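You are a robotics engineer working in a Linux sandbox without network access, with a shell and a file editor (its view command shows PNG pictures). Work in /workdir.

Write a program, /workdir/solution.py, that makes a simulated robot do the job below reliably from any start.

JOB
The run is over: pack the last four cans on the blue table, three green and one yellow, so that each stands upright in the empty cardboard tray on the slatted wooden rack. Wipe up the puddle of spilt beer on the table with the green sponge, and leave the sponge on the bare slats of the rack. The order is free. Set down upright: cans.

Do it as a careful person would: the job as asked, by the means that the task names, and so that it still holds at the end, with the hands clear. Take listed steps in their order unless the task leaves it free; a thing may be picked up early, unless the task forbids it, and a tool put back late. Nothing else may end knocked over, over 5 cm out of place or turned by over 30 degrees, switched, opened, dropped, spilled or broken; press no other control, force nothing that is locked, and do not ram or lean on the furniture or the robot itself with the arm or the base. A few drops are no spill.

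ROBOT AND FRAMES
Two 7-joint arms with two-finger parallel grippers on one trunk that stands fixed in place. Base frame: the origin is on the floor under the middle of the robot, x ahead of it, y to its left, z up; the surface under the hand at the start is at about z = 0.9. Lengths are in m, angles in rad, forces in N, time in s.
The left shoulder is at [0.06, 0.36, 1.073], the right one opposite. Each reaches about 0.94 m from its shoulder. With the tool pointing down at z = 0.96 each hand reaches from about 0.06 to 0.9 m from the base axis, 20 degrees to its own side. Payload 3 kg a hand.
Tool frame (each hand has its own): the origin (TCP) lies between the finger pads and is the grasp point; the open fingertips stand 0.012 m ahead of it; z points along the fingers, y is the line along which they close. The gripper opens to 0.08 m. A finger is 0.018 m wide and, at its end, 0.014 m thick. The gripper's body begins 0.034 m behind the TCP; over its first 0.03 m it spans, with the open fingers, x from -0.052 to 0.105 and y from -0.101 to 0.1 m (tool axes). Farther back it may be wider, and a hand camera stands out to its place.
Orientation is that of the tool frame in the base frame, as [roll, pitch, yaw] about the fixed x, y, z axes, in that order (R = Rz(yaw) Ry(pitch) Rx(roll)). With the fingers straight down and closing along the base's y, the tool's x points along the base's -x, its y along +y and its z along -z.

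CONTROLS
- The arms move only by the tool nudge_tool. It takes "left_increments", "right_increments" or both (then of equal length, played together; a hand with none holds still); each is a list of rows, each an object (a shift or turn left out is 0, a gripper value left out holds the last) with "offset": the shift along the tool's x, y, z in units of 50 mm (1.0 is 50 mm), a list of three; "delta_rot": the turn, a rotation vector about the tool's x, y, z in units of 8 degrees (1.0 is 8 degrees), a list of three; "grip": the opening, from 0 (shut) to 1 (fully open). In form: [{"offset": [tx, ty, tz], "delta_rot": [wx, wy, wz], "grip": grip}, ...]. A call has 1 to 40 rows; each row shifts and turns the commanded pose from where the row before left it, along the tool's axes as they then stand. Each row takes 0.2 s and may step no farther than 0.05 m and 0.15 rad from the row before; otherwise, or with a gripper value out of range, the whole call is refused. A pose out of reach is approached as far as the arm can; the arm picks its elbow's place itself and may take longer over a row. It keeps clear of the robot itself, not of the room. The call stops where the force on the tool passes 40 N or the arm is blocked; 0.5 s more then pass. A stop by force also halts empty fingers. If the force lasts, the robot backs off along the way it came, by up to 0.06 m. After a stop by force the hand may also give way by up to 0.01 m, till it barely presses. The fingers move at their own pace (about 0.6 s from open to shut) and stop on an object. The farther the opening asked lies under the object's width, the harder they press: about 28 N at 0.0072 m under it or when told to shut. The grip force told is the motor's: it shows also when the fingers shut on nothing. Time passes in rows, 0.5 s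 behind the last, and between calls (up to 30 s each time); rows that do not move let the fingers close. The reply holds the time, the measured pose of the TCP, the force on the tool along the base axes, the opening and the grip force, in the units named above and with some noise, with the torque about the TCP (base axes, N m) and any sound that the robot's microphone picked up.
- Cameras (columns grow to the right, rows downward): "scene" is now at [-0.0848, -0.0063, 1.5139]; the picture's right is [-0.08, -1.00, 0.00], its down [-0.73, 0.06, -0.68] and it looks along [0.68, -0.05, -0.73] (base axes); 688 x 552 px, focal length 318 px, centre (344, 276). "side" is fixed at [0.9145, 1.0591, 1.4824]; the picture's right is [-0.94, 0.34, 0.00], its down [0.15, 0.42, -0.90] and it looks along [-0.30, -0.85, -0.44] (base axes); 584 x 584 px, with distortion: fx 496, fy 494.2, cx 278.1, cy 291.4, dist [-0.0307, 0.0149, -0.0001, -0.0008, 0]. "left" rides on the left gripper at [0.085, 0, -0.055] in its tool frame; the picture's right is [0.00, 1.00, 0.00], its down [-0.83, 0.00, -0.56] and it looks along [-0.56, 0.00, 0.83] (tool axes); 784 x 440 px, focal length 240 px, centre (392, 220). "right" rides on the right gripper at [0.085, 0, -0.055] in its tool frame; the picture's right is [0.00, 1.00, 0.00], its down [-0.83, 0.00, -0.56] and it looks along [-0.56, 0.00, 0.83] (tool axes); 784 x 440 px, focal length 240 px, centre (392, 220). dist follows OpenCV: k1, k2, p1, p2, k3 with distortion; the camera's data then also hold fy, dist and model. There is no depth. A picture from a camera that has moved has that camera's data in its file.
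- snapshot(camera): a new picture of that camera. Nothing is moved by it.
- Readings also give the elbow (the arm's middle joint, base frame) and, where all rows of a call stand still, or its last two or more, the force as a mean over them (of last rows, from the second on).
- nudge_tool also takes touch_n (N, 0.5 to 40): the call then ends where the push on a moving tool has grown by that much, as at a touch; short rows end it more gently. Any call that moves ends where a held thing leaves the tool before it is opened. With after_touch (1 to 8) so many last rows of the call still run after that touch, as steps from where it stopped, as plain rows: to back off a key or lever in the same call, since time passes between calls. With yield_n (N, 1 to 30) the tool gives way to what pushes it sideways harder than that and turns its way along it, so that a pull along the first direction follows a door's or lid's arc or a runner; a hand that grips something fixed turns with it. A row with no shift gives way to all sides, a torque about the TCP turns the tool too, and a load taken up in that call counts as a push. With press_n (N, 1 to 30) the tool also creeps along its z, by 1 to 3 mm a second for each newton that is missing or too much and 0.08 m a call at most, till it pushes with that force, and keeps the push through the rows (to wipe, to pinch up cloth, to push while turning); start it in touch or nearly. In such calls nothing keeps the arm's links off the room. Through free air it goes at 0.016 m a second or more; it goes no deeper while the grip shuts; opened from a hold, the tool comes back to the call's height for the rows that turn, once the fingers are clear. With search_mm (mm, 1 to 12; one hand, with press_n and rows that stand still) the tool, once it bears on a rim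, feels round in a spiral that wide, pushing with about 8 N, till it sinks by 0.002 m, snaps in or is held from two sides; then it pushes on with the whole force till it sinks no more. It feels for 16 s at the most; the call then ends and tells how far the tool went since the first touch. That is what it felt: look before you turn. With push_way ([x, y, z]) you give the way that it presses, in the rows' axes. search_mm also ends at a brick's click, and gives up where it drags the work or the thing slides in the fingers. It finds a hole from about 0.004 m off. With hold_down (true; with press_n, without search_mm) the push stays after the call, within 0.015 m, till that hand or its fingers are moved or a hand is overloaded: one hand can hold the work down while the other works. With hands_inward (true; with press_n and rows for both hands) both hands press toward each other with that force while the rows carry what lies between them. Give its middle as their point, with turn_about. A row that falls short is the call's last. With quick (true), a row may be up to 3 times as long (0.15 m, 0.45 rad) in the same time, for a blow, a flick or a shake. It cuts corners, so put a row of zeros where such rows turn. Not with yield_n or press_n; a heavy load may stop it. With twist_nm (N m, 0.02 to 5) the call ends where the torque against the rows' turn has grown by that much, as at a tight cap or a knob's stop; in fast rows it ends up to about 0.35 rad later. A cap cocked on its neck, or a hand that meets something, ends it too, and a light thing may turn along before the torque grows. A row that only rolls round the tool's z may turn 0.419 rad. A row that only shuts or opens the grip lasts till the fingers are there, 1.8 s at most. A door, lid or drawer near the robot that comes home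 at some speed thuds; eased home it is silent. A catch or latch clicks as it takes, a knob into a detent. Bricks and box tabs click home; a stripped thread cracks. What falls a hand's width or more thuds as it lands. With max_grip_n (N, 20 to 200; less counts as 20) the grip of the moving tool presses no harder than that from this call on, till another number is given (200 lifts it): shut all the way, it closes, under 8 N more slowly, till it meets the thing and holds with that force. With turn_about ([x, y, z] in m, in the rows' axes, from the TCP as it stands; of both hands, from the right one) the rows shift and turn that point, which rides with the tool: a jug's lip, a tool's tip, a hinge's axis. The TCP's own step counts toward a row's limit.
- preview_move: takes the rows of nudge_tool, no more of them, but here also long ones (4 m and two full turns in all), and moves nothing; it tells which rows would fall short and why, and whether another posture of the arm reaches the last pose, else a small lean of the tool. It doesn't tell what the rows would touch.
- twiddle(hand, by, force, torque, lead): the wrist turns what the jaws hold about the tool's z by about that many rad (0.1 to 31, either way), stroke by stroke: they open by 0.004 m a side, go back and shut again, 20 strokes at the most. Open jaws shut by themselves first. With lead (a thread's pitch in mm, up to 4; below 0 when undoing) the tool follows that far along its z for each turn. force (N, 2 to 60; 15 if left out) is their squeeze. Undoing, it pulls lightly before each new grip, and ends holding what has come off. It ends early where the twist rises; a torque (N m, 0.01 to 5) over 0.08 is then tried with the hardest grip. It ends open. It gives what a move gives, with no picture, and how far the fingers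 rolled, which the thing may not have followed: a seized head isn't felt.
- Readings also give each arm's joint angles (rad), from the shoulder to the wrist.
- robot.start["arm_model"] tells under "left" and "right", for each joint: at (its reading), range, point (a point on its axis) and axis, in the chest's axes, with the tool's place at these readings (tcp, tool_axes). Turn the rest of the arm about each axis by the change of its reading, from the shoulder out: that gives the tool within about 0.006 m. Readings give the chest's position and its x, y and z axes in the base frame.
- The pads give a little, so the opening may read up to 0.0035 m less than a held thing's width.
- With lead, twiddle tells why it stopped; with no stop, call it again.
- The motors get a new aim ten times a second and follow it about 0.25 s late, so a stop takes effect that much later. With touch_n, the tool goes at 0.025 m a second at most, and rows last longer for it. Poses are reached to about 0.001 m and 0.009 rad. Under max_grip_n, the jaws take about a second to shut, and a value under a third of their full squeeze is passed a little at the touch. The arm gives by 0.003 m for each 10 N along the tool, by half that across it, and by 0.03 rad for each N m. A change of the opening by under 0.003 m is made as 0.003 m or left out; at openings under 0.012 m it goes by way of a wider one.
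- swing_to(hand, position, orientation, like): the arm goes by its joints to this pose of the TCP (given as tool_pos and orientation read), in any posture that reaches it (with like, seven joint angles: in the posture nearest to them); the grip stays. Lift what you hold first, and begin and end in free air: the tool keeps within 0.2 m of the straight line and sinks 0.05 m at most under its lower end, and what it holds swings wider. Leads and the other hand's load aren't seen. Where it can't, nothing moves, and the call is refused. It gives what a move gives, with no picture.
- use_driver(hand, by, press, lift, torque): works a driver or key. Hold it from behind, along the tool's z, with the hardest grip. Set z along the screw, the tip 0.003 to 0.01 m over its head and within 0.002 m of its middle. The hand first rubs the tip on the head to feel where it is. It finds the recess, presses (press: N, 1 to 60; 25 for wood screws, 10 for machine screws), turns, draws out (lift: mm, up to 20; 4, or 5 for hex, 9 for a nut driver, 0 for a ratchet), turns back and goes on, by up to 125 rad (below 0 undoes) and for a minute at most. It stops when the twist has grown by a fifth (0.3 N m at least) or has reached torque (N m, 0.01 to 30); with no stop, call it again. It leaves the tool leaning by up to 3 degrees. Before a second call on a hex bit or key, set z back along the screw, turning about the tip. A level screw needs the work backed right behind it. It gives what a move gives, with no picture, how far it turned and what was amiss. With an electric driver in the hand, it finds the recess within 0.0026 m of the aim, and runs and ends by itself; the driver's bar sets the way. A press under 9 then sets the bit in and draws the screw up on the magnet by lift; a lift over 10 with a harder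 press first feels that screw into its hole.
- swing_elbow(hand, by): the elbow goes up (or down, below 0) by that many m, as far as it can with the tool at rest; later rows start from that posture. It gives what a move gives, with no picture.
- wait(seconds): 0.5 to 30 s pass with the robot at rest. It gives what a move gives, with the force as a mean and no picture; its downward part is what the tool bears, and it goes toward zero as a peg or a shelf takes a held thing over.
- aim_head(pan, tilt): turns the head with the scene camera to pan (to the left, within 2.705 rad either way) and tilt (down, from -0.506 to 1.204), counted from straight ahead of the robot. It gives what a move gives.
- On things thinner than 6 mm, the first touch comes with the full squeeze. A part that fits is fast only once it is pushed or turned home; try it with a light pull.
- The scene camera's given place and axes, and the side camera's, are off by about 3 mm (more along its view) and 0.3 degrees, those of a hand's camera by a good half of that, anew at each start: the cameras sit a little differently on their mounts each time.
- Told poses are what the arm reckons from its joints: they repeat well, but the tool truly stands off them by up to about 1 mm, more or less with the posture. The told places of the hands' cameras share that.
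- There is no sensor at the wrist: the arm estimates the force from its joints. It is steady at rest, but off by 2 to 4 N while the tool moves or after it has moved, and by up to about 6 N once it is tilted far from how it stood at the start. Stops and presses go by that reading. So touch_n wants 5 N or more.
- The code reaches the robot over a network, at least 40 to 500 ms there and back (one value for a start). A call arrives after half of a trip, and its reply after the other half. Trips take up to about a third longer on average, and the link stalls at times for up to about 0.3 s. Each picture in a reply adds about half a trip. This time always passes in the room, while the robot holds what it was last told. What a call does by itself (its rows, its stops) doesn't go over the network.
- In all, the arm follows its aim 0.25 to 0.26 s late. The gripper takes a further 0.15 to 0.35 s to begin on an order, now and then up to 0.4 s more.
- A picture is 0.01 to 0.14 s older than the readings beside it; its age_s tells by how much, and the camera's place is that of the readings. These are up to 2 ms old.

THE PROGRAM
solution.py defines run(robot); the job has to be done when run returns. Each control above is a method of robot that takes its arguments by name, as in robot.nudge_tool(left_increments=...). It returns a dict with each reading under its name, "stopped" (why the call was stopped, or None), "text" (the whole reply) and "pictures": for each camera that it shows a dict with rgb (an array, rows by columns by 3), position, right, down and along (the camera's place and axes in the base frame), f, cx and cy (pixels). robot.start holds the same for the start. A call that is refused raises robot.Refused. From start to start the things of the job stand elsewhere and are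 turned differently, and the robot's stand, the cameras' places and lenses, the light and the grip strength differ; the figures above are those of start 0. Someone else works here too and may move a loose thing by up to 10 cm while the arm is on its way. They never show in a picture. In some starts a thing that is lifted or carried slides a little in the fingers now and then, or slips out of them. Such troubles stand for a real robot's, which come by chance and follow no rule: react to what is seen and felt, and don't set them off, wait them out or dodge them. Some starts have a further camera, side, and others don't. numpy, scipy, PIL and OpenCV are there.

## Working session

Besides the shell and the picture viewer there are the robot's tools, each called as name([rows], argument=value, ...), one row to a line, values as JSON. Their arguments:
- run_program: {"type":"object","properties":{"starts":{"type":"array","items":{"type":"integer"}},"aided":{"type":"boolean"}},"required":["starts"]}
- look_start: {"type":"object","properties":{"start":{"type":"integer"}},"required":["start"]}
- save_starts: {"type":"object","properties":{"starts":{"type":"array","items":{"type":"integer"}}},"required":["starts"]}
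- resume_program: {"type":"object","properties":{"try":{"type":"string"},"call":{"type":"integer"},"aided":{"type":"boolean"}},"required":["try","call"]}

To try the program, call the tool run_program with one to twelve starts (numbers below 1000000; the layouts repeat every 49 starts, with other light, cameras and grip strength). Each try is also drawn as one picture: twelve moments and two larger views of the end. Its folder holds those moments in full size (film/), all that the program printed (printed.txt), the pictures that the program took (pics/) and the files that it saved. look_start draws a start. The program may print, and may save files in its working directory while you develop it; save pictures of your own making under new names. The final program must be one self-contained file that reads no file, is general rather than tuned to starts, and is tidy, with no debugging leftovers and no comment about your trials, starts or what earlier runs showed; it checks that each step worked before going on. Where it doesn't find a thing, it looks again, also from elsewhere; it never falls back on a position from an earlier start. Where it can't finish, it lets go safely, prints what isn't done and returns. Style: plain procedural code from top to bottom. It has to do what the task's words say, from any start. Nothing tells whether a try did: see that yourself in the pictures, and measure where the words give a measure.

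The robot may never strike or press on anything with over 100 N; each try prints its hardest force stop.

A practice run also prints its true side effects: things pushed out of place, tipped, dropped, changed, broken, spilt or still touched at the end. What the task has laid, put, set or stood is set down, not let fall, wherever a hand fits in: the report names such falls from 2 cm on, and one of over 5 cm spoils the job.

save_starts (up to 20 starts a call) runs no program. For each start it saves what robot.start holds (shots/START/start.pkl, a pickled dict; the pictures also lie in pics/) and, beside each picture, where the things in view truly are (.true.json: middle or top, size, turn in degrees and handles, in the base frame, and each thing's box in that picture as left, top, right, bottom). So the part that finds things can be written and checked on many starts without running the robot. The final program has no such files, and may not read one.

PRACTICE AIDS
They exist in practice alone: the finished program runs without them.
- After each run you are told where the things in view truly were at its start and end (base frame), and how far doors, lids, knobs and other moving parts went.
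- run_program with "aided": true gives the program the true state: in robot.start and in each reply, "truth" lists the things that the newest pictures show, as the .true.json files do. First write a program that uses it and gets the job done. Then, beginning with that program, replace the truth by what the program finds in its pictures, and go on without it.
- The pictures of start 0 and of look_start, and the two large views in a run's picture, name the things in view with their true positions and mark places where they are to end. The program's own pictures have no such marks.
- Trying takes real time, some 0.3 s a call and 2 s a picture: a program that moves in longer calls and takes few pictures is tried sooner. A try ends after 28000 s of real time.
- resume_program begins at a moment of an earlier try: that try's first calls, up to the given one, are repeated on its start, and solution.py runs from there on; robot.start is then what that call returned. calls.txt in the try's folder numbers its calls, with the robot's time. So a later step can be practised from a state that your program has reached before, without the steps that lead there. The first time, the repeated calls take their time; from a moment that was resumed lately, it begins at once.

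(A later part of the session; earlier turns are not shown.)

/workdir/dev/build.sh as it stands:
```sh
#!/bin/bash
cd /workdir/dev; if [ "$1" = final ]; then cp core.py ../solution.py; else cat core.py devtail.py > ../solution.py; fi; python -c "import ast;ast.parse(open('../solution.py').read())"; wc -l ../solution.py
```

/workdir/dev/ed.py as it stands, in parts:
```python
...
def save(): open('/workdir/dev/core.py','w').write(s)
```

```bash
cd /workdir; dev/build.sh final; cp dev/core.py dev/core_v7.py; awk 'length>120{print FILENAME": "FNR" "length}' solution.py; grep -nE "truth|open\(|_log|debug|TODO|start [0-9]" solution.py; python - <<'E'
import ast,re
s=open('/workdir/solution.py').read(); t=ast.parse(s)
names=[n.name for n in t.body if isinstance(n,ast.FunctionDef)]
for n in t.body:
    if isinstance(n,ast.Assign):
        names+=[x.id for tg in n.targets for x in ast.walk(tg) if isinstance(x,ast.Name)]
print('unused top-level:',[n for n in names if len(re.findall(r'\b'+n+r'\b',s))<2])
for f in ast.walk(t):
    if isinstance(f,ast.FunctionDef):
        loads={x.id for x in ast.walk(f) if isinstance(x,ast.Name) and isinstance(x.ctx,ast.Load)}
        stores={x.id for x in ast.walk(f) if isinstance(x,ast.Name) and isinstance(x.ctx,ast.Store)}|{a.arg for a in f.args.args}
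        u=stores-loads-{'_'}
        if u: print(f.name,u)
E
md5sum solution.py
```

```text
1049 ../solution.py
unused top-level: ['run']
3cba7bb661750391a49d1035f0e5da95  solution.py
```

run_program(starts=[210,211,212,213,214,215,216,217,218,219])

```text
start 210: the program ran to its end; ended at 200 s after 105 calls; force stops 0; side effects: none; picture: runs/029_start210/film.png
truly, at the start (base frame, m): dark ale can middle [0.392, -0.125, 0.978], turned 25.0 degrees; empty tray top [0.812, -0.121, 0.945], turned -89.0 degrees; dark ale can middle [0.386, -0.279, 0.978], turned 5.0 degrees; dark ale can middle [0.398, -0.35, 0.978], turned 38.0 degrees; pilsner can middle [0.526, 0.073, 0.978], turned -35.0 degrees; sponge middle [0.498, 0.275, 0.916]; slatted rack top [0.88, 0.095, 0.942], turned -90.0 degrees; can tab middle [0.532, 0.082, 1.054], turned to -0.0 degrees (shut 0.0, open 85.0); can tab middle [0.39, -0.356, 1.054], turned to -0.0 degrees (shut 0.0, open 85.0); can tab middle [0.378, -0.271, 1.054], turned to -0.0 degrees (shut 0.0, open 85.0); scale power key middle [0.576, -0.246, 0.924], slid to -0.0 (shut 0.0, open 0.002); scale zero key middle [0.63, -0.198, 0.924], slid to -0.0 (shut 0.0, open 0.002); can tab middle [0.383, -0.131, 1.054], turned to -0.0 degrees (shut 0.0, open 85.0); digital scale middle [0.566, -0.18, 0.917], turned 41.0 degrees; empty tray middle [0.812, -0.121, 0.979], turned -89.0 degrees
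truly, at the end (base frame, m): dark ale can middle [0.735, -0.268, 1.023], turned -7.0 degrees; empty tray top [0.812, -0.121, 0.945], turned -89.0 degrees; dark ale can middle [0.733, -0.084, 1.023], turned 77.0 degrees; dark ale can middle [0.735, -0.166, 1.023], turned 53.0 degrees; pilsner can middle [0.731, 0.016, 1.023], turned -99.0 degrees; sponge middle [0.773, 0.359, 0.958]; slatted rack top [0.88, 0.095, 0.942], turned -90.0 degrees; near outfeed clamp knob middle [0.302, -0.79, 1.007], turned to 0.0 degrees (shut 0.0, open 180.0); far outfeed clamp knob middle [0.498, -0.79, 1.007], turned to 0.0 degrees (shut 0.0, open 180.0)
truly, parts that move: can tab turns from 0 (shut) to 85 (open) degrees: -0 at the start, -0 to -0 on the way, -0 at the end; can tab turns from 0 (shut) to 85 (open) degrees: -0 at the start, -0 to -0 on the way, -0 at the end; can tab turns from 0 (shut) to 85 (open) degrees: -0 at the start, -0 to -0 on the way, -0 at the end; scale power key slides from 0 (shut) to 2 (open) mm: -0 at the start, -0 to -0 on the way, -0 at the end; scale zero key slides from 0 (shut) to 2 (open) mm: -0 at the start, -0 to -0 on the way, -0 at the end; can tab turns from 0 (shut) to 85 (open) degrees: -0 at the start, -0 to -0 on the way, -0 at the end; near outfeed clamp knob turns from 0 (shut) to 180 (open) degrees: 0 at the start, 0 to 0 on the way, 0 at the end; far outfeed clamp knob turns from 0 (shut) to 180 (open) degrees: 0 at the start, 0 to 0 on the way, 0 at the end
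Done: the cans stand in the tray, the table is dry and the sponge lies on the slats.

start 211: the program ran to its end; ended at 216 s after 124 calls; force stops 0; side effects: none; picture: runs/029_start211/film.png
truly, at the start (base frame, m): dark ale can middle [0.43, -0.115, 0.978], turned 11.0 degrees; empty tray top [0.862, -0.071, 0.945], turned -89.0 degrees; dark ale can middle [0.436, -0.229, 0.978], turned 5.0 degrees; dark ale can middle [0.448, -0.3, 0.978], turned 38.0 degrees; pilsner can middle [0.602, 0.182, 0.978], turned 97.0 degrees; sponge middle [0.568, 0.322, 0.916]; slatted rack top [0.93, 0.145, 0.942], turned -90.0 degrees; can tab middle [0.428, -0.221, 1.054], turned to -0.0 degrees (shut 0.0, open 85.0); can tab middle [0.591, 0.181, 1.054], turned to -0.0 degrees (shut 0.0, open 85.0); can tab middle [0.44, -0.306, 1.054], turned to -0.0 degrees (shut 0.0, open 85.0); can tab middle [0.42, -0.119, 1.054], turned to -0.0 degrees (shut 0.0, open 85.0); scale power key middle [0.626, -0.196, 0.924], slid to -0.0 (shut 0.0, open 0.002); digital scale middle [0.616, -0.13, 0.917], turned 41.0 degrees; scale zero key middle [0.68, -0.148, 0.924], slid to -0.0 (shut 0.0, open 0.002); empty tray middle [0.862, -0.071, 0.979], turned -89.0 degrees
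truly, at the end (base frame, m): dark ale can middle [0.782, 0.067, 1.023], turned -34.0 degrees; empty tray top [0.862, -0.071, 0.945], turned -89.0 degrees; dark ale can middle [0.786, -0.22, 1.023], turned 85.0 degrees; dark ale can middle [0.786, -0.122, 1.023], turned 49.0 degrees; pilsner can middle [0.78, -0.033, 1.023], turned 23.0 degrees; sponge middle [0.814, 0.359, 0.958]; slatted rack top [0.93, 0.145, 0.942], turned -90.0 degrees; near outfeed clamp knob middle [0.352, -0.74, 1.007], turned to 0.0 degrees (shut 0.0, open 180.0); far outfeed clamp knob middle [0.548, -0.74, 1.007], turned to 0.0 degrees (shut 0.0, open 180.0); air regulator knob middle [0.489, -0.944, 1.236], turned to 0.0 degrees (shut -135.0, open 135.0)
truly, parts that move: can tab turns from 0 (shut) to 85 (open) degrees: -0 at the start, -0 to -0 on the way, -0 at the end; can tab turns from 0 (shut) to 85 (open) degrees: -0 at the start, -0 to -0 on the way, -0 at the end; can tab turns from 0 (shut) to 85 (open) degrees: -0 at the start, -0 to -0 on the way, -0 at the end; can tab turns from 0 (shut) to 85 (open) degrees: -0 at the start, -0 to -0 on the way, -0 at the end; scale power key slides from 0 (shut) to 2 (open) mm: -0 at the start, -0 to -0 on the way, -0 at the end; scale zero key slides from 0 (shut) to 2 (open) mm: -0 at the start, -0 to -0 on the way, -0 at the end; near outfeed clamp knob turns from 0 (shut) to 180 (open) degrees: 0 at the start, 0 to 0 on the way, 0 at the end; far outfeed clamp knob turns from 0 (shut) to 180 (open) degrees: 0 at the start, 0 to 0 on the way, 0 at the end
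Done: the cans stand in the tray, the table is dry and the sponge lies on the slats.

start 212: the program ran to its end; ended at 182 s after 105 calls; force stops 0; side effects: none; picture: runs/029_start212/film.png
truly, at the start (base frame, m): dark ale can middle [0.43, -0.101, 0.978], turned -57.0 degrees; empty tray top [0.862, -0.071, 0.945], turned -89.0 degrees; dark ale can middle [0.436, -0.229, 0.978], turned 5.0 degrees; dark ale can middle [0.448, -0.3, 0.978], turned 38.0 degrees; pilsner can middle [0.496, 0.3, 0.978], turned 119.0 degrees; sponge middle [0.642, 0.388, 0.916]; slatted rack top [0.93, 0.145, 0.942], turned -90.0 degrees; can tab middle [0.487, 0.295, 1.054], turned to -0.0 degrees (shut 0.0, open 85.0); can tab middle [0.44, -0.306, 1.054], turned to -0.0 degrees (shut 0.0, open 85.0); can tab middle [0.428, -0.221, 1.054], turned to -0.0 degrees (shut 0.0, open 85.0); can tab middle [0.423, -0.093, 1.054], turned to -0.0 degrees (shut 0.0, open 85.0); scale power key middle [0.626, -0.196, 0.924], slid to -0.0 (shut 0.0, open 0.002); scale zero key middle [0.68, -0.148, 0.924], slid to -0.0 (shut 0.0, open 0.002); digital scale middle [0.616, -0.13, 0.917], turned 41.0 degrees; empty tray middle [0.862, -0.071, 0.979], turned -89.0 degrees
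truly, at the end (base frame, m): dark ale can middle [0.882, -0.214, 1.023], turned -37.0 degrees; empty tray top [0.862, -0.071, 0.945], turned -89.0 degrees; dark ale can middle [0.787, -0.116, 1.023], turned 63.0 degrees; dark ale can middle [0.79, -0.214, 1.023], turned 110.0 degrees; pilsner can middle [0.786, 0.07, 1.023], turned 54.0 degrees; sponge middle [0.805, 0.452, 0.958]; slatted rack top [0.93, 0.145, 0.942], turned -90.0 degrees; far outfeed clamp knob middle [0.548, -0.74, 1.007], turned to 0.0 degrees (shut 0.0, open 180.0)
truly, parts that move: can tab turns from 0 (shut) to 85 (open) degrees: -0 at the start, -0 to -0 on the way, -0 at the end; can tab turns from 0 (shut) to 85 (open) degrees: -0 at the start, -0 to -0 on the way, -0 at the end; can tab turns from 0 (shut) to 85 (open) degrees: -0 at the start, -0 to -0 on the way, -0 at the end; can tab turns from 0 (shut) to 85 (open) degrees: -0 at the start, -0 to -0 on the way, -0 at the end; scale power key slides from 0 (shut) to 2 (open) mm: -0 at the start, -0 to -0 on the way, -0 at the end; scale zero key slides from 0 (shut) to 2 (open) mm: -0 at the start, -0 to -0 on the way, -0 at the end; far outfeed clamp knob turns from 0 (shut) to 180 (open) degrees: 0 at the start, 0 to 0 on the way, 0 at the end; can tab turns from 0 (shut) to 85 (open) degrees: -0 at the start, -0 to -0 on the way, -0 at the end
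Done: the cans stand in the tray, the table is dry and the sponge lies on the slats.

start 213: the program ran to its end; ended at 191 s after 105 calls; force stops 0; side effects: none; picture: runs/029_start213/film.png
truly, at the start (base frame, m): dark ale can middle [0.39, -0.089, 0.978], turned 25.0 degrees; empty tray top [0.812, -0.071, 0.945], turned -89.0 degrees; dark ale can middle [0.391, -0.194, 0.978], turned 127.0 degrees; dark ale can middle [0.398, -0.3, 0.978], turned 38.0 degrees; pilsner can middle [0.522, 0.127, 0.978], turned -168.0 degrees; sponge middle [0.405, 0.192, 0.916]; slatted rack top [0.88, 0.145, 0.942], turned -90.0 degrees; can tab middle [0.524, 0.116, 1.054], turned to -0.0 degrees (shut 0.0, open 85.0); can tab middle [0.389, -0.205, 1.054], turned to -0.0 degrees (shut 0.0, open 85.0); can tab middle [0.381, -0.095, 1.054], turned to -0.0 degrees (shut 0.0, open 85.0); can tab middle [0.39, -0.306, 1.054], turned to -0.0 degrees (shut 0.0, open 85.0); scale power key middle [0.576, -0.196, 0.924], slid to -0.0 (shut 0.0, open 0.002); digital scale middle [0.566, -0.13, 0.917], turned 41.0 degrees; scale zero key middle [0.63, -0.148, 0.924], slid to -0.0 (shut 0.0, open 0.002); empty tray middle [0.812, -0.071, 0.979], turned -89.0 degrees
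truly, at the end (base frame, m): dark ale can middle [0.831, -0.217, 1.023], turned 65.0 degrees; empty tray top [0.812, -0.071, 0.945], turned -89.0 degrees; dark ale can middle [0.734, -0.117, 1.023], turned 151.0 degrees; dark ale can middle [0.736, -0.217, 1.023], turned 54.0 degrees; pilsner can middle [0.731, 0.07, 1.023], turned 144.0 degrees; sponge middle [0.766, 0.361, 0.958]; slatted rack top [0.88, 0.145, 0.942], turned -90.0 degrees; near outfeed clamp knob middle [0.302, -0.74, 1.007], turned to 0.0 degrees (shut 0.0, open 180.0); far outfeed clamp knob middle [0.498, -0.74, 1.007], turned to 0.0 degrees (shut 0.0, open 180.0); air regulator knob middle [0.439, -0.944, 1.236], turned to 0.0 degrees (shut -135.0, open 135.0)
truly, parts that move: can tab turns from 0 (shut) to 85 (open) degrees: -0 at the start, -0 to -0 on the way, -0 at the end; can tab turns from 0 (shut) to 85 (open) degrees: -0 at the start, -0 to -0 on the way, -0 at the end; can tab turns from 0 (shut) to 85 (open) degrees: -0 at the start, -0 to -0 on the way, -0 at the end; can tab turns from 0 (shut) to 85 (open) degrees: -0 at the start, -0 to -0 on the way, -0 at the end; scale power key slides from 0 (shut) to 2 (open) mm: -0 at the start, -0 to -0 on the way, -0 at the end; scale zero key slides from 0 (shut) to 2 (open) mm: -0 at the start, -0 to -0 on the way, -0 at the end; near outfeed clamp knob turns from 0 (shut) to 180 (open) degrees: 0 at the start, 0 to 0 on the way, 0 at the end; far outfeed clamp knob turns from 0 (shut) to 180 (open) degrees: 0 at the start, 0 to 0 on the way, 0 at the end
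Done: the cans stand in the tray, the table is dry and the sponge lies on the slats.

start 214: the program ran to its end; ended at 194 s after 105 calls; force stops 0; side effects: none; picture: runs/029_start214/film.png
truly, at the start (base frame, m): dark ale can middle [0.392, -0.106, 0.978], turned 57.0 degrees; empty tray top [0.812, -0.071, 0.945], turned -89.0 degrees; dark ale can middle [0.386, -0.229, 0.978], turned 5.0 degrees; dark ale can middle [0.398, -0.3, 0.978], turned 38.0 degrees; pilsner can middle [0.466, 0.295, 0.978], turned 103.0 degrees; sponge middle [0.443, 0.426, 0.916]; slatted rack top [0.88, 0.145, 0.942], turned -90.0 degrees; can tab middle [0.456, 0.292, 1.054], turned to -0.0 degrees (shut 0.0, open 85.0); can tab middle [0.39, -0.306, 1.054], turned to -0.0 degrees (shut 0.0, open 85.0); can tab middle [0.378, -0.221, 1.054], turned to -0.0 degrees (shut 0.0, open 85.0); can tab middle [0.388, -0.116, 1.054], turned to -0.0 degrees (shut 0.0, open 85.0); scale power key middle [0.576, -0.196, 0.924], slid to -0.0 (shut 0.0, open 0.002); scale zero key middle [0.63, -0.148, 0.924], slid to -0.0 (shut 0.0, open 0.002); digital scale middle [0.566, -0.13, 0.917], turned 41.0 degrees; empty tray middle [0.812, -0.071, 0.979], turned -89.0 degrees
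truly, at the end (base frame, m): dark ale can middle [0.829, -0.216, 1.023], turned 81.0 degrees; empty tray top [0.812, -0.071, 0.945], turned -89.0 degrees; dark ale can middle [0.737, -0.119, 1.023], turned 53.0 degrees; dark ale can middle [0.746, -0.222, 1.023], turned 54.0 degrees; pilsner can middle [0.732, 0.067, 1.023], turned 39.0 degrees; sponge middle [0.749, 0.383, 0.958]; slatted rack top [0.88, 0.145, 0.942], turned -90.0 degrees; near outfeed clamp knob middle [0.302, -0.74, 1.007], turned to 0.0 degrees (shut 0.0, open 180.0); far outfeed clamp knob middle [0.498, -0.74, 1.007], turned to 0.0 degrees (shut 0.0, open 180.0); air regulator knob middle [0.439, -0.944, 1.236], turned to 0.0 degrees (shut -135.0, open 135.0)
truly, parts that move: can tab turns from 0 (shut) to 85 (open) degrees: -0 at the start, -0 to -0 on the way, -0 at the end; can tab turns from 0 (shut) to 85 (open) degrees: -0 at the start, -0 to -0 on the way, -0 at the end; can tab turns from 0 (shut) to 85 (open) degrees: -0 at the start, -0 to -0 on the way, -0 at the end; can tab turns from 0 (shut) to 85 (open) degrees: -0 at the start, -0 to -0 on the way, -0 at the end; scale power key slides from 0 (shut) to 2 (open) mm: -0 at the start, -0 to -0 on the way, -0 at the end; scale zero key slides from 0 (shut) to 2 (open) mm: -0 at the start, -0 to -0 on the way, -0 at the end; near outfeed clamp knob turns from 0 (shut) to 180 (open) degrees: 0 at the start, 0 to 0 on the way, 0 at the end; far outfeed clamp knob turns from 0 (shut) to 180 (open) degrees: 0 at the start, 0 to 0 on the way, 0 at the end
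Done: the cans stand in the tray, the table is dry and the sponge lies on the slats.

start 215: the program ran to its end; ended at 206 s after 105 calls; force stops 0; side effects: none; picture: runs/029_start215/film.png
truly, at the start (base frame, m): dark ale can middle [0.392, -0.142, 0.978], turned -173.0 degrees; empty tray top [0.812, -0.071, 0.945], turned -89.0 degrees; dark ale can middle [0.386, -0.229, 0.978], turned 5.0 degrees; dark ale can middle [0.398, -0.3, 0.978], turned 38.0 degrees; pilsner can middle [0.389, 0.174, 0.978], turned 138.0 degrees; sponge middle [0.535, 0.275, 0.916]; slatted rack top [0.88, 0.145, 0.942], turned -90.0 degrees; can tab middle [0.39, -0.306, 1.054], turned to -0.0 degrees (shut 0.0, open 85.0); can tab middle [0.378, -0.221, 1.054], turned to -0.0 degrees (shut 0.0, open 85.0); can tab middle [0.382, 0.166, 1.054], turned to -0.0 degrees (shut 0.0, open 85.0); can tab middle [0.402, -0.139, 1.054], turned to -0.0 degrees (shut 0.0, open 85.0); scale power key middle [0.576, -0.196, 0.924], slid to -0.0 (shut 0.0, open 0.002); scale zero key middle [0.63, -0.148, 0.924], slid to -0.0 (shut 0.0, open 0.002); digital scale middle [0.566, -0.13, 0.917], turned 41.0 degrees; empty tray middle [0.812, -0.071, 0.979], turned -89.0 degrees
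truly, at the end (base frame, m): dark ale can middle [0.73, -0.211, 1.023], turned -165.0 degrees; empty tray top [0.812, -0.071, 0.945], turned -89.0 degrees; dark ale can middle [0.73, -0.028, 1.023], turned 53.0 degrees; dark ale can middle [0.73, -0.11, 1.023], turned 46.0 degrees; pilsner can middle [0.729, 0.074, 1.023], turned 74.0 degrees; sponge middle [0.753, 0.361, 0.958]; slatted rack top [0.88, 0.145, 0.942], turned -90.0 degrees; near outfeed clamp knob middle [0.302, -0.74, 1.007], turned to 0.0 degrees (shut 0.0, open 180.0); far outfeed clamp knob middle [0.498, -0.74, 1.007], turned to 0.0 degrees (shut 0.0, open 180.0); air regulator knob middle [0.439, -0.944, 1.236], turned to 0.0 degrees (shut -135.0, open 135.0)
truly, parts that move: can tab turns from 0 (shut) to 85 (open) degrees: -0 at the start, -0 to -0 on the way, -0 at the end; can tab turns from 0 (shut) to 85 (open) degrees: -0 at the start, -0 to -0 on the way, -0 at the end; can tab turns from 0 (shut) to 85 (open) degrees: -0 at the start, -0 to -0 on the way, -0 at the end; can tab turns from 0 (shut) to 85 (open) degrees: -0 at the start, -0 to -0 on the way, -0 at the end; scale power key slides from 0 (shut) to 2 (open) mm: -0 at the start, -0 to -0 on the way, -0 at the end; scale zero key slides from 0 (shut) to 2 (open) mm: -0 at the start, -0 to -0 on the way, -0 at the end; near outfeed clamp knob turns from 0 (shut) to 180 (open) degrees: 0 at the start, 0 to 0 on the way, 0 at the end; far outfeed clamp knob turns from 0 (shut) to 180 (open) degrees: 0 at the start, 0 to 0 on the way, 0 at the end
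Done: the cans stand in the tray, the table is dry and the sponge lies on the slats.

start 216: the program ran to its end; ended at 207 s after 106 calls; force stops 0; side effects: none; picture: runs/029_start216/film.png
truly, at the start (base frame, m): dark ale can middle [0.392, -0.209, 0.978], turned 125.0 degrees; empty tray top [0.812, -0.121, 0.945], turned -89.0 degrees; dark ale can middle [0.386, -0.279, 0.978], turned 5.0 degrees; dark ale can middle [0.398, -0.35, 0.978], turned 38.0 degrees; pilsner can middle [0.484, 0.09, 0.978], turned -78.0 degrees; sponge middle [0.46, 0.271, 0.916]; slatted rack top [0.88, 0.095, 0.942], turned -90.0 degrees; can tab middle [0.495, 0.092, 1.054], turned to -0.0 degrees (shut 0.0, open 85.0); can tab middle [0.4, -0.217, 1.054], turned to -0.0 degrees (shut 0.0, open 85.0); scale power key middle [0.576, -0.246, 0.924], slid to -0.0 (shut 0.0, open 0.002); can tab middle [0.378, -0.271, 1.054], turned to -0.0 degrees (shut 0.0, open 85.0); scale zero key middle [0.63, -0.198, 0.924], slid to -0.0 (shut 0.0, open 0.002); digital scale middle [0.566, -0.18, 0.917], turned 41.0 degrees; empty tray middle [0.812, -0.121, 0.979], turned -89.0 degrees
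truly, at the end (base frame, m): dark ale can middle [0.736, -0.271, 1.023], turned 141.0 degrees; empty tray top [0.812, -0.121, 0.945], turned -89.0 degrees; dark ale can middle [0.733, -0.086, 1.023], turned 77.0 degrees; dark ale can middle [0.735, -0.172, 1.023], turned 53.0 degrees; pilsner can middle [0.73, 0.016, 1.023], turned -141.0 degrees; sponge middle [0.764, 0.358, 0.958]; slatted rack top [0.88, 0.095, 0.942], turned -90.0 degrees; near outfeed clamp knob middle [0.302, -0.79, 1.007], turned to 0.0 degrees (shut 0.0, open 180.0); far outfeed clamp knob middle [0.498, -0.79, 1.007], turned to 0.0 degrees (shut 0.0, open 180.0); air regulator knob middle [0.439, -0.994, 1.236], turned to 0.0 degrees (shut -135.0, open 135.0)
truly, parts that move: can tab turns from 0 (shut) to 85 (open) degrees: -0 at the start, -0 to -0 on the way, -0 at the end; can tab turns from 0 (shut) to 85 (open) degrees: -0 at the start, -0 to -0 on the way, -0 at the end; scale power key slides from 0 (shut) to 2 (open) mm: -0 at the start, -0 to -0 on the way, -0 at the end; can tab turns from 0 (shut) to 85 (open) degrees: -0 at the start, -0 to -0 on the way, -0 at the end; scale zero key slides from 0 (shut) to 2 (open) mm: -0 at the start, -0 to -0 on the way, -0 at the end; near outfeed clamp knob turns from 0 (shut) to 180 (open) degrees: 0 at the start, 0 to 0 on the way, 0 at the end; far outfeed clamp knob turns from 0 (shut) to 180 (open) degrees: 0 at the start, 0 to 0 on the way, 0 at the end; air regulator knob turns from -135 (shut) to 135 (open) degrees: 0 at the start, 0 to 0 on the way, 0 at the end
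Done: the cans stand in the tray, the table is dry and the sponge lies on the slats.

start 217: the program ran to its end; ended at 389 s after 181 calls; force stops 0; side effects: none; picture: runs/029_start217/film.png
truly, at the start (base frame, m): dark ale can middle [0.403, -0.088, 0.978], turned 178.0 degrees; empty tray top [0.812, -0.071, 0.945], turned -89.0 degrees; dark ale can middle [0.386, -0.229, 0.978], turned 5.0 degrees; dark ale can middle [0.398, -0.3, 0.978], turned 38.0 degrees; pilsner can middle [0.465, 0.249, 0.978], turned 89.0 degrees; sponge middle [0.437, 0.464, 0.916]; slatted rack top [0.88, 0.145, 0.942], turned -90.0 degrees; can tab middle [0.454, 0.249, 1.054], turned to -0.0 degrees (shut 0.0, open 85.0); can tab middle [0.39, -0.306, 1.054], turned to -0.0 degrees (shut 0.0, open 85.0); can tab middle [0.378, -0.221, 1.054], turned to -0.0 degrees (shut 0.0, open 85.0); scale power key middle [0.576, -0.195, 0.924], slid to -0.0 (shut 0.0, open 0.002); can tab middle [0.414, -0.086, 1.054], turned to -0.0 degrees (shut 0.0, open 85.0); scale zero key middle [0.63, -0.148, 0.924], slid to -0.0 (shut 0.0, open 0.002); digital scale middle [0.566, -0.13, 0.917], turned 41.0 degrees; empty tray middle [0.812, -0.071, 0.979], turned -89.0 degrees; red stop button middle [0.7, 0.683, 0.967], slid to -0.0 (shut 0.0, open 0.005)
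truly, at the end (base frame, m): dark ale can middle [0.736, -0.037, 1.023], turned 123.0 degrees; empty tray top [0.812, -0.071, 0.945], turned -89.0 degrees; dark ale can middle [0.734, -0.116, 1.023], turned 61.0 degrees; dark ale can middle [0.736, -0.215, 1.023], turned 46.0 degrees; pilsner can middle [0.734, 0.068, 1.023], turned 21.0 degrees; sponge middle [0.76, 0.372, 0.958]; slatted rack top [0.88, 0.145, 0.942], turned -90.0 degrees; near outfeed clamp knob middle [0.302, -0.74, 1.007], turned to 0.0 degrees (shut 0.0, open 180.0); far outfeed clamp knob middle [0.498, -0.74, 1.007], turned to 0.0 degrees (shut 0.0, open 180.0); air regulator knob middle [0.439, -0.943, 1.236], turned to 0.0 degrees (shut -135.0, open 135.0)
truly, parts that move: can tab turns from 0 (shut) to 85 (open) degrees: -0 at the start, -0 to -0 on the way, -0 at the end; can tab turns from 0 (shut) to 85 (open) degrees: -0 at the start, -0 to -0 on the way, -0 at the end; can tab turns from 0 (shut) to 85 (open) degrees: -0 at the start, -0 to -0 on the way, -0 at the end; scale power key slides from 0 (shut) to 2 (open) mm: -0 at the start, -0 to -0 on the way, -0 at the end; can tab turns from 0 (shut) to 85 (open) degrees: -0 at the start, -0 to -0 on the way, -0 at the end; scale zero key slides from 0 (shut) to 2 (open) mm: -0 at the start, -0 to -0 on the way, -0 at the end; red stop button slides from 0 (shut) to 5 (open) mm: -0 at the start, -0 to -0 on the way, -0 at the end; near outfeed clamp knob turns from 0 (shut) to 180 (open) degrees: 0 at the start, 0 to 0 on the way, 0 at the end
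Done: the cans stand in the tray, the table is dry and the sponge lies on the slats.

start 218: the program ran to its end; ended at 224 s after 105 calls; force stops 0; side effects: none; picture: runs/029_start218/film.png
truly, at the start (base frame, m): dark ale can middle [0.379, -0.037, 0.978], turned -148.0 degrees; empty tray top [0.812, -0.021, 0.945], turned -89.0 degrees; dark ale can middle [0.386, -0.179, 0.978], turned 5.0 degrees; dark ale can middle [0.398, -0.25, 0.978], turned 38.0 degrees; pilsner can middle [0.528, 0.132, 0.978], turned 143.0 degrees; sponge middle [0.397, 0.299, 0.916]; slatted rack top [0.88, 0.195, 0.942], turned -90.0 degrees; can tab middle [0.522, 0.123, 1.054], turned to -0.0 degrees (shut 0.0, open 85.0); can tab middle [0.39, -0.256, 1.054], turned to -0.0 degrees (shut 0.0, open 85.0); can tab middle [0.378, -0.171, 1.054], turned to -0.0 degrees (shut 0.0, open 85.0); scale power key middle [0.576, -0.146, 0.924], slid to -0.0 (shut 0.0, open 0.002); can tab middle [0.387, -0.03, 1.054], turned to -0.0 degrees (shut 0.0, open 85.0); scale zero key middle [0.63, -0.098, 0.924], slid to -0.0 (shut 0.0, open 0.002); digital scale middle [0.566, -0.08, 0.917], turned 41.0 degrees; empty tray middle [0.812, -0.021, 0.979], turned -89.0 degrees
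truly, at the end (base frame, m): dark ale can middle [0.737, 0.019, 1.023], turned -98.0 degrees; empty tray top [0.812, -0.021, 0.945], turned -89.0 degrees; dark ale can middle [0.736, -0.071, 1.023], turned 101.0 degrees; dark ale can middle [0.743, -0.166, 1.023], turned 111.0 degrees; pilsner can middle [0.734, 0.115, 1.023], turned 120.0 degrees; sponge middle [0.76, 0.329, 0.958]; slatted rack top [0.88, 0.195, 0.942], turned -90.0 degrees; near outfeed clamp knob middle [0.302, -0.69, 1.007], turned to 0.0 degrees (shut 0.0, open 180.0); far outfeed clamp knob middle [0.498, -0.69, 1.007], turned to 0.0 degrees (shut 0.0, open 180.0); air regulator knob middle [0.439, -0.894, 1.236], turned to 0.0 degrees (shut -135.0, open 135.0)
truly, parts that move: can tab turns from 0 (shut) to 85 (open) degrees: -0 at the start, -0 to -0 on the way, -0 at the end; can tab turns from 0 (shut) to 85 (open) degrees: -0 at the start, -0 to -0 on the way, -0 at the end; can tab turns from 0 (shut) to 85 (open) degrees: -0 at the start, -0 to -0 on the way, -0 at the end; scale power key slides from 0 (shut) to 2 (open) mm: -0 at the start, -0 to -0 on the way, -0 at the end; can tab turns from 0 (shut) to 85 (open) degrees: -0 at the start, -0 to -0 on the way, -0 at the end; scale zero key slides from 0 (shut) to 2 (open) mm: -0 at the start, -0 to -0 on the way, -0 at the end; near outfeed clamp knob turns from 0 (shut) to 180 (open) degrees: 0 at the start, 0 to 0 on the way, 0 at the end; far outfeed clamp knob turns from 0 (shut) to 180 (open) degrees: 0 at the start, 0 to 0 on the way, 0 at the end
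Done: the cans stand in the tray, the table is dry and the sponge lies on the slats.

start 219: the program ran to its end; ended at 184 s after 105 calls; force stops 0; side effects: none; picture: runs/029_start219/film.png
truly, at the start (base frame, m): dark ale can middle [0.391, -0.039, 0.978], turned 169.0 degrees; empty tray top [0.812, -0.021, 0.945], turned -89.0 degrees; dark ale can middle [0.386, -0.179, 0.978], turned 5.0 degrees; dark ale can middle [0.398, -0.25, 0.978], turned 38.0 degrees; pilsner can middle [0.39, 0.188, 0.978], turned 0.0 degrees; sponge middle [0.549, 0.45, 0.916]; slatted rack top [0.88, 0.195, 0.942], turned -90.0 degrees; can tab middle [0.39, 0.199, 1.054], turned to -0.0 degrees (shut 0.0, open 85.0); can tab middle [0.402, -0.039, 1.054], turned to -0.0 degrees (shut 0.0, open 85.0); can tab middle [0.378, -0.171, 1.054], turned to -0.0 degrees (shut 0.0, open 85.0); can tab middle [0.39, -0.256, 1.054], turned to -0.0 degrees (shut 0.0, open 85.0); scale power key middle [0.576, -0.145, 0.924], slid to -0.0 (shut 0.0, open 0.002); digital scale middle [0.566, -0.08, 0.917], turned 41.0 degrees; scale zero key middle [0.63, -0.098, 0.924], slid to -0.0 (shut 0.0, open 0.002); empty tray middle [0.812, -0.021, 0.979], turned -89.0 degrees
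truly, at the end (base frame, m): dark ale can middle [0.737, 0.019, 1.023], turned -143.0 degrees; empty tray top [0.812, -0.021, 0.945], turned -89.0 degrees; dark ale can middle [0.737, -0.067, 1.023], turned 101.0 degrees; dark ale can middle [0.737, -0.166, 1.023], turned 110.0 degrees; pilsner can middle [0.74, 0.121, 1.023], turned -24.0 degrees; sponge middle [0.764, 0.359, 0.958]; slatted rack top [0.88, 0.195, 0.942], turned -90.0 degrees; far outfeed clamp knob middle [0.498, -0.69, 1.007], turned to 0.0 degrees (shut 0.0, open 180.0)
truly, parts that move: can tab turns from 0 (shut) to 85 (open) degrees: -0 at the start, -0 to -0 on the way, -0 at the end; can tab turns from 0 (shut) to 85 (open) degrees: -0 at the start, -0 to -0 on the way, -0 at the end; can tab turns from 0 (shut) to 85 (open) degrees: -0 at the start, -0 to -0 on the way, -0 at the end; can tab turns from 0 (shut) to 85 (open) degrees: -0 at the start, -0 to -0 on the way, -0 at the end; scale power key slides from 0 (shut) to 2 (open) mm: -0 at the start, -0 to -0 on the way, -0 at the end; scale zero key slides from 0 (shut) to 2 (open) mm: -0 at the start, -0 to -0 on the way, -0 at the end; far outfeed clamp knob turns from 0 (shut) to 180 (open) degrees: 0 at the start, 0 to 0 on the way, 0 at the end; can tab turns from 0 (shut) to 85 (open) degrees: -0 at the start, -0 to -0 on the way, -0 at the end
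Done: the cans stand in the tray, the table is dry and the sponge lies on the slats.
```

```bash
cd /workdir; ls runs/029_start210 runs/029_start210/film; python - <<'E'
from PIL import Image, ImageDraw
import glob
for part,starts in (('a',range(210,215)),('b',range(215,220))):
    rows=[]
    for s in starts:
        fs=sorted(glob.glob(f'/workdir/runs/029_start{s}/pics/*_scene.png'))
        ims=[Image.open(f).convert('RGB') for f in (fs[0],fs[-1])]
        w,h=ims[0].size
        ims=[im.crop((int(.15*w),int(.17*h),int(.85*w),int(.68*h))).resize((720,420),Image.LANCZOS) for im in ims]
        row=Image.new('RGB',(1440,420)); row.paste(ims[0],(0,0)); row.paste(ims[1],(720,0))
        ImageDraw.Draw(row).text((5,5),f'{s} first | last',fill=(255,255,0)); rows.append(row)
    m=Image.new('RGB',(1440,420*5))
    for i,r in enumerate(rows): m.paste(r,(0,420*i))
    m.save(f'/workdir/dev/final_{part}.png')
E
head -5 runs/029_start211/calls.txt | cut -c1-250
```

```text
runs/029_start210:
calls.txt
film
film.png
pics
printed.txt
solution.py

runs/029_start210/film:
00_0s.png
01_20s.png
02_35s.png
03_57s.png
04_75s.png
05_91s.png
06_112s.png
07_125s.png
08_157s.png
09_158s.png
10_187s.png
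11_200s.png
1 3.2 s nudge_tool
2 4.3 s swing_elbow
3 7.0 s nudge_tool
4 8.3 s swing_elbow
5 8.3 s snapshot
```

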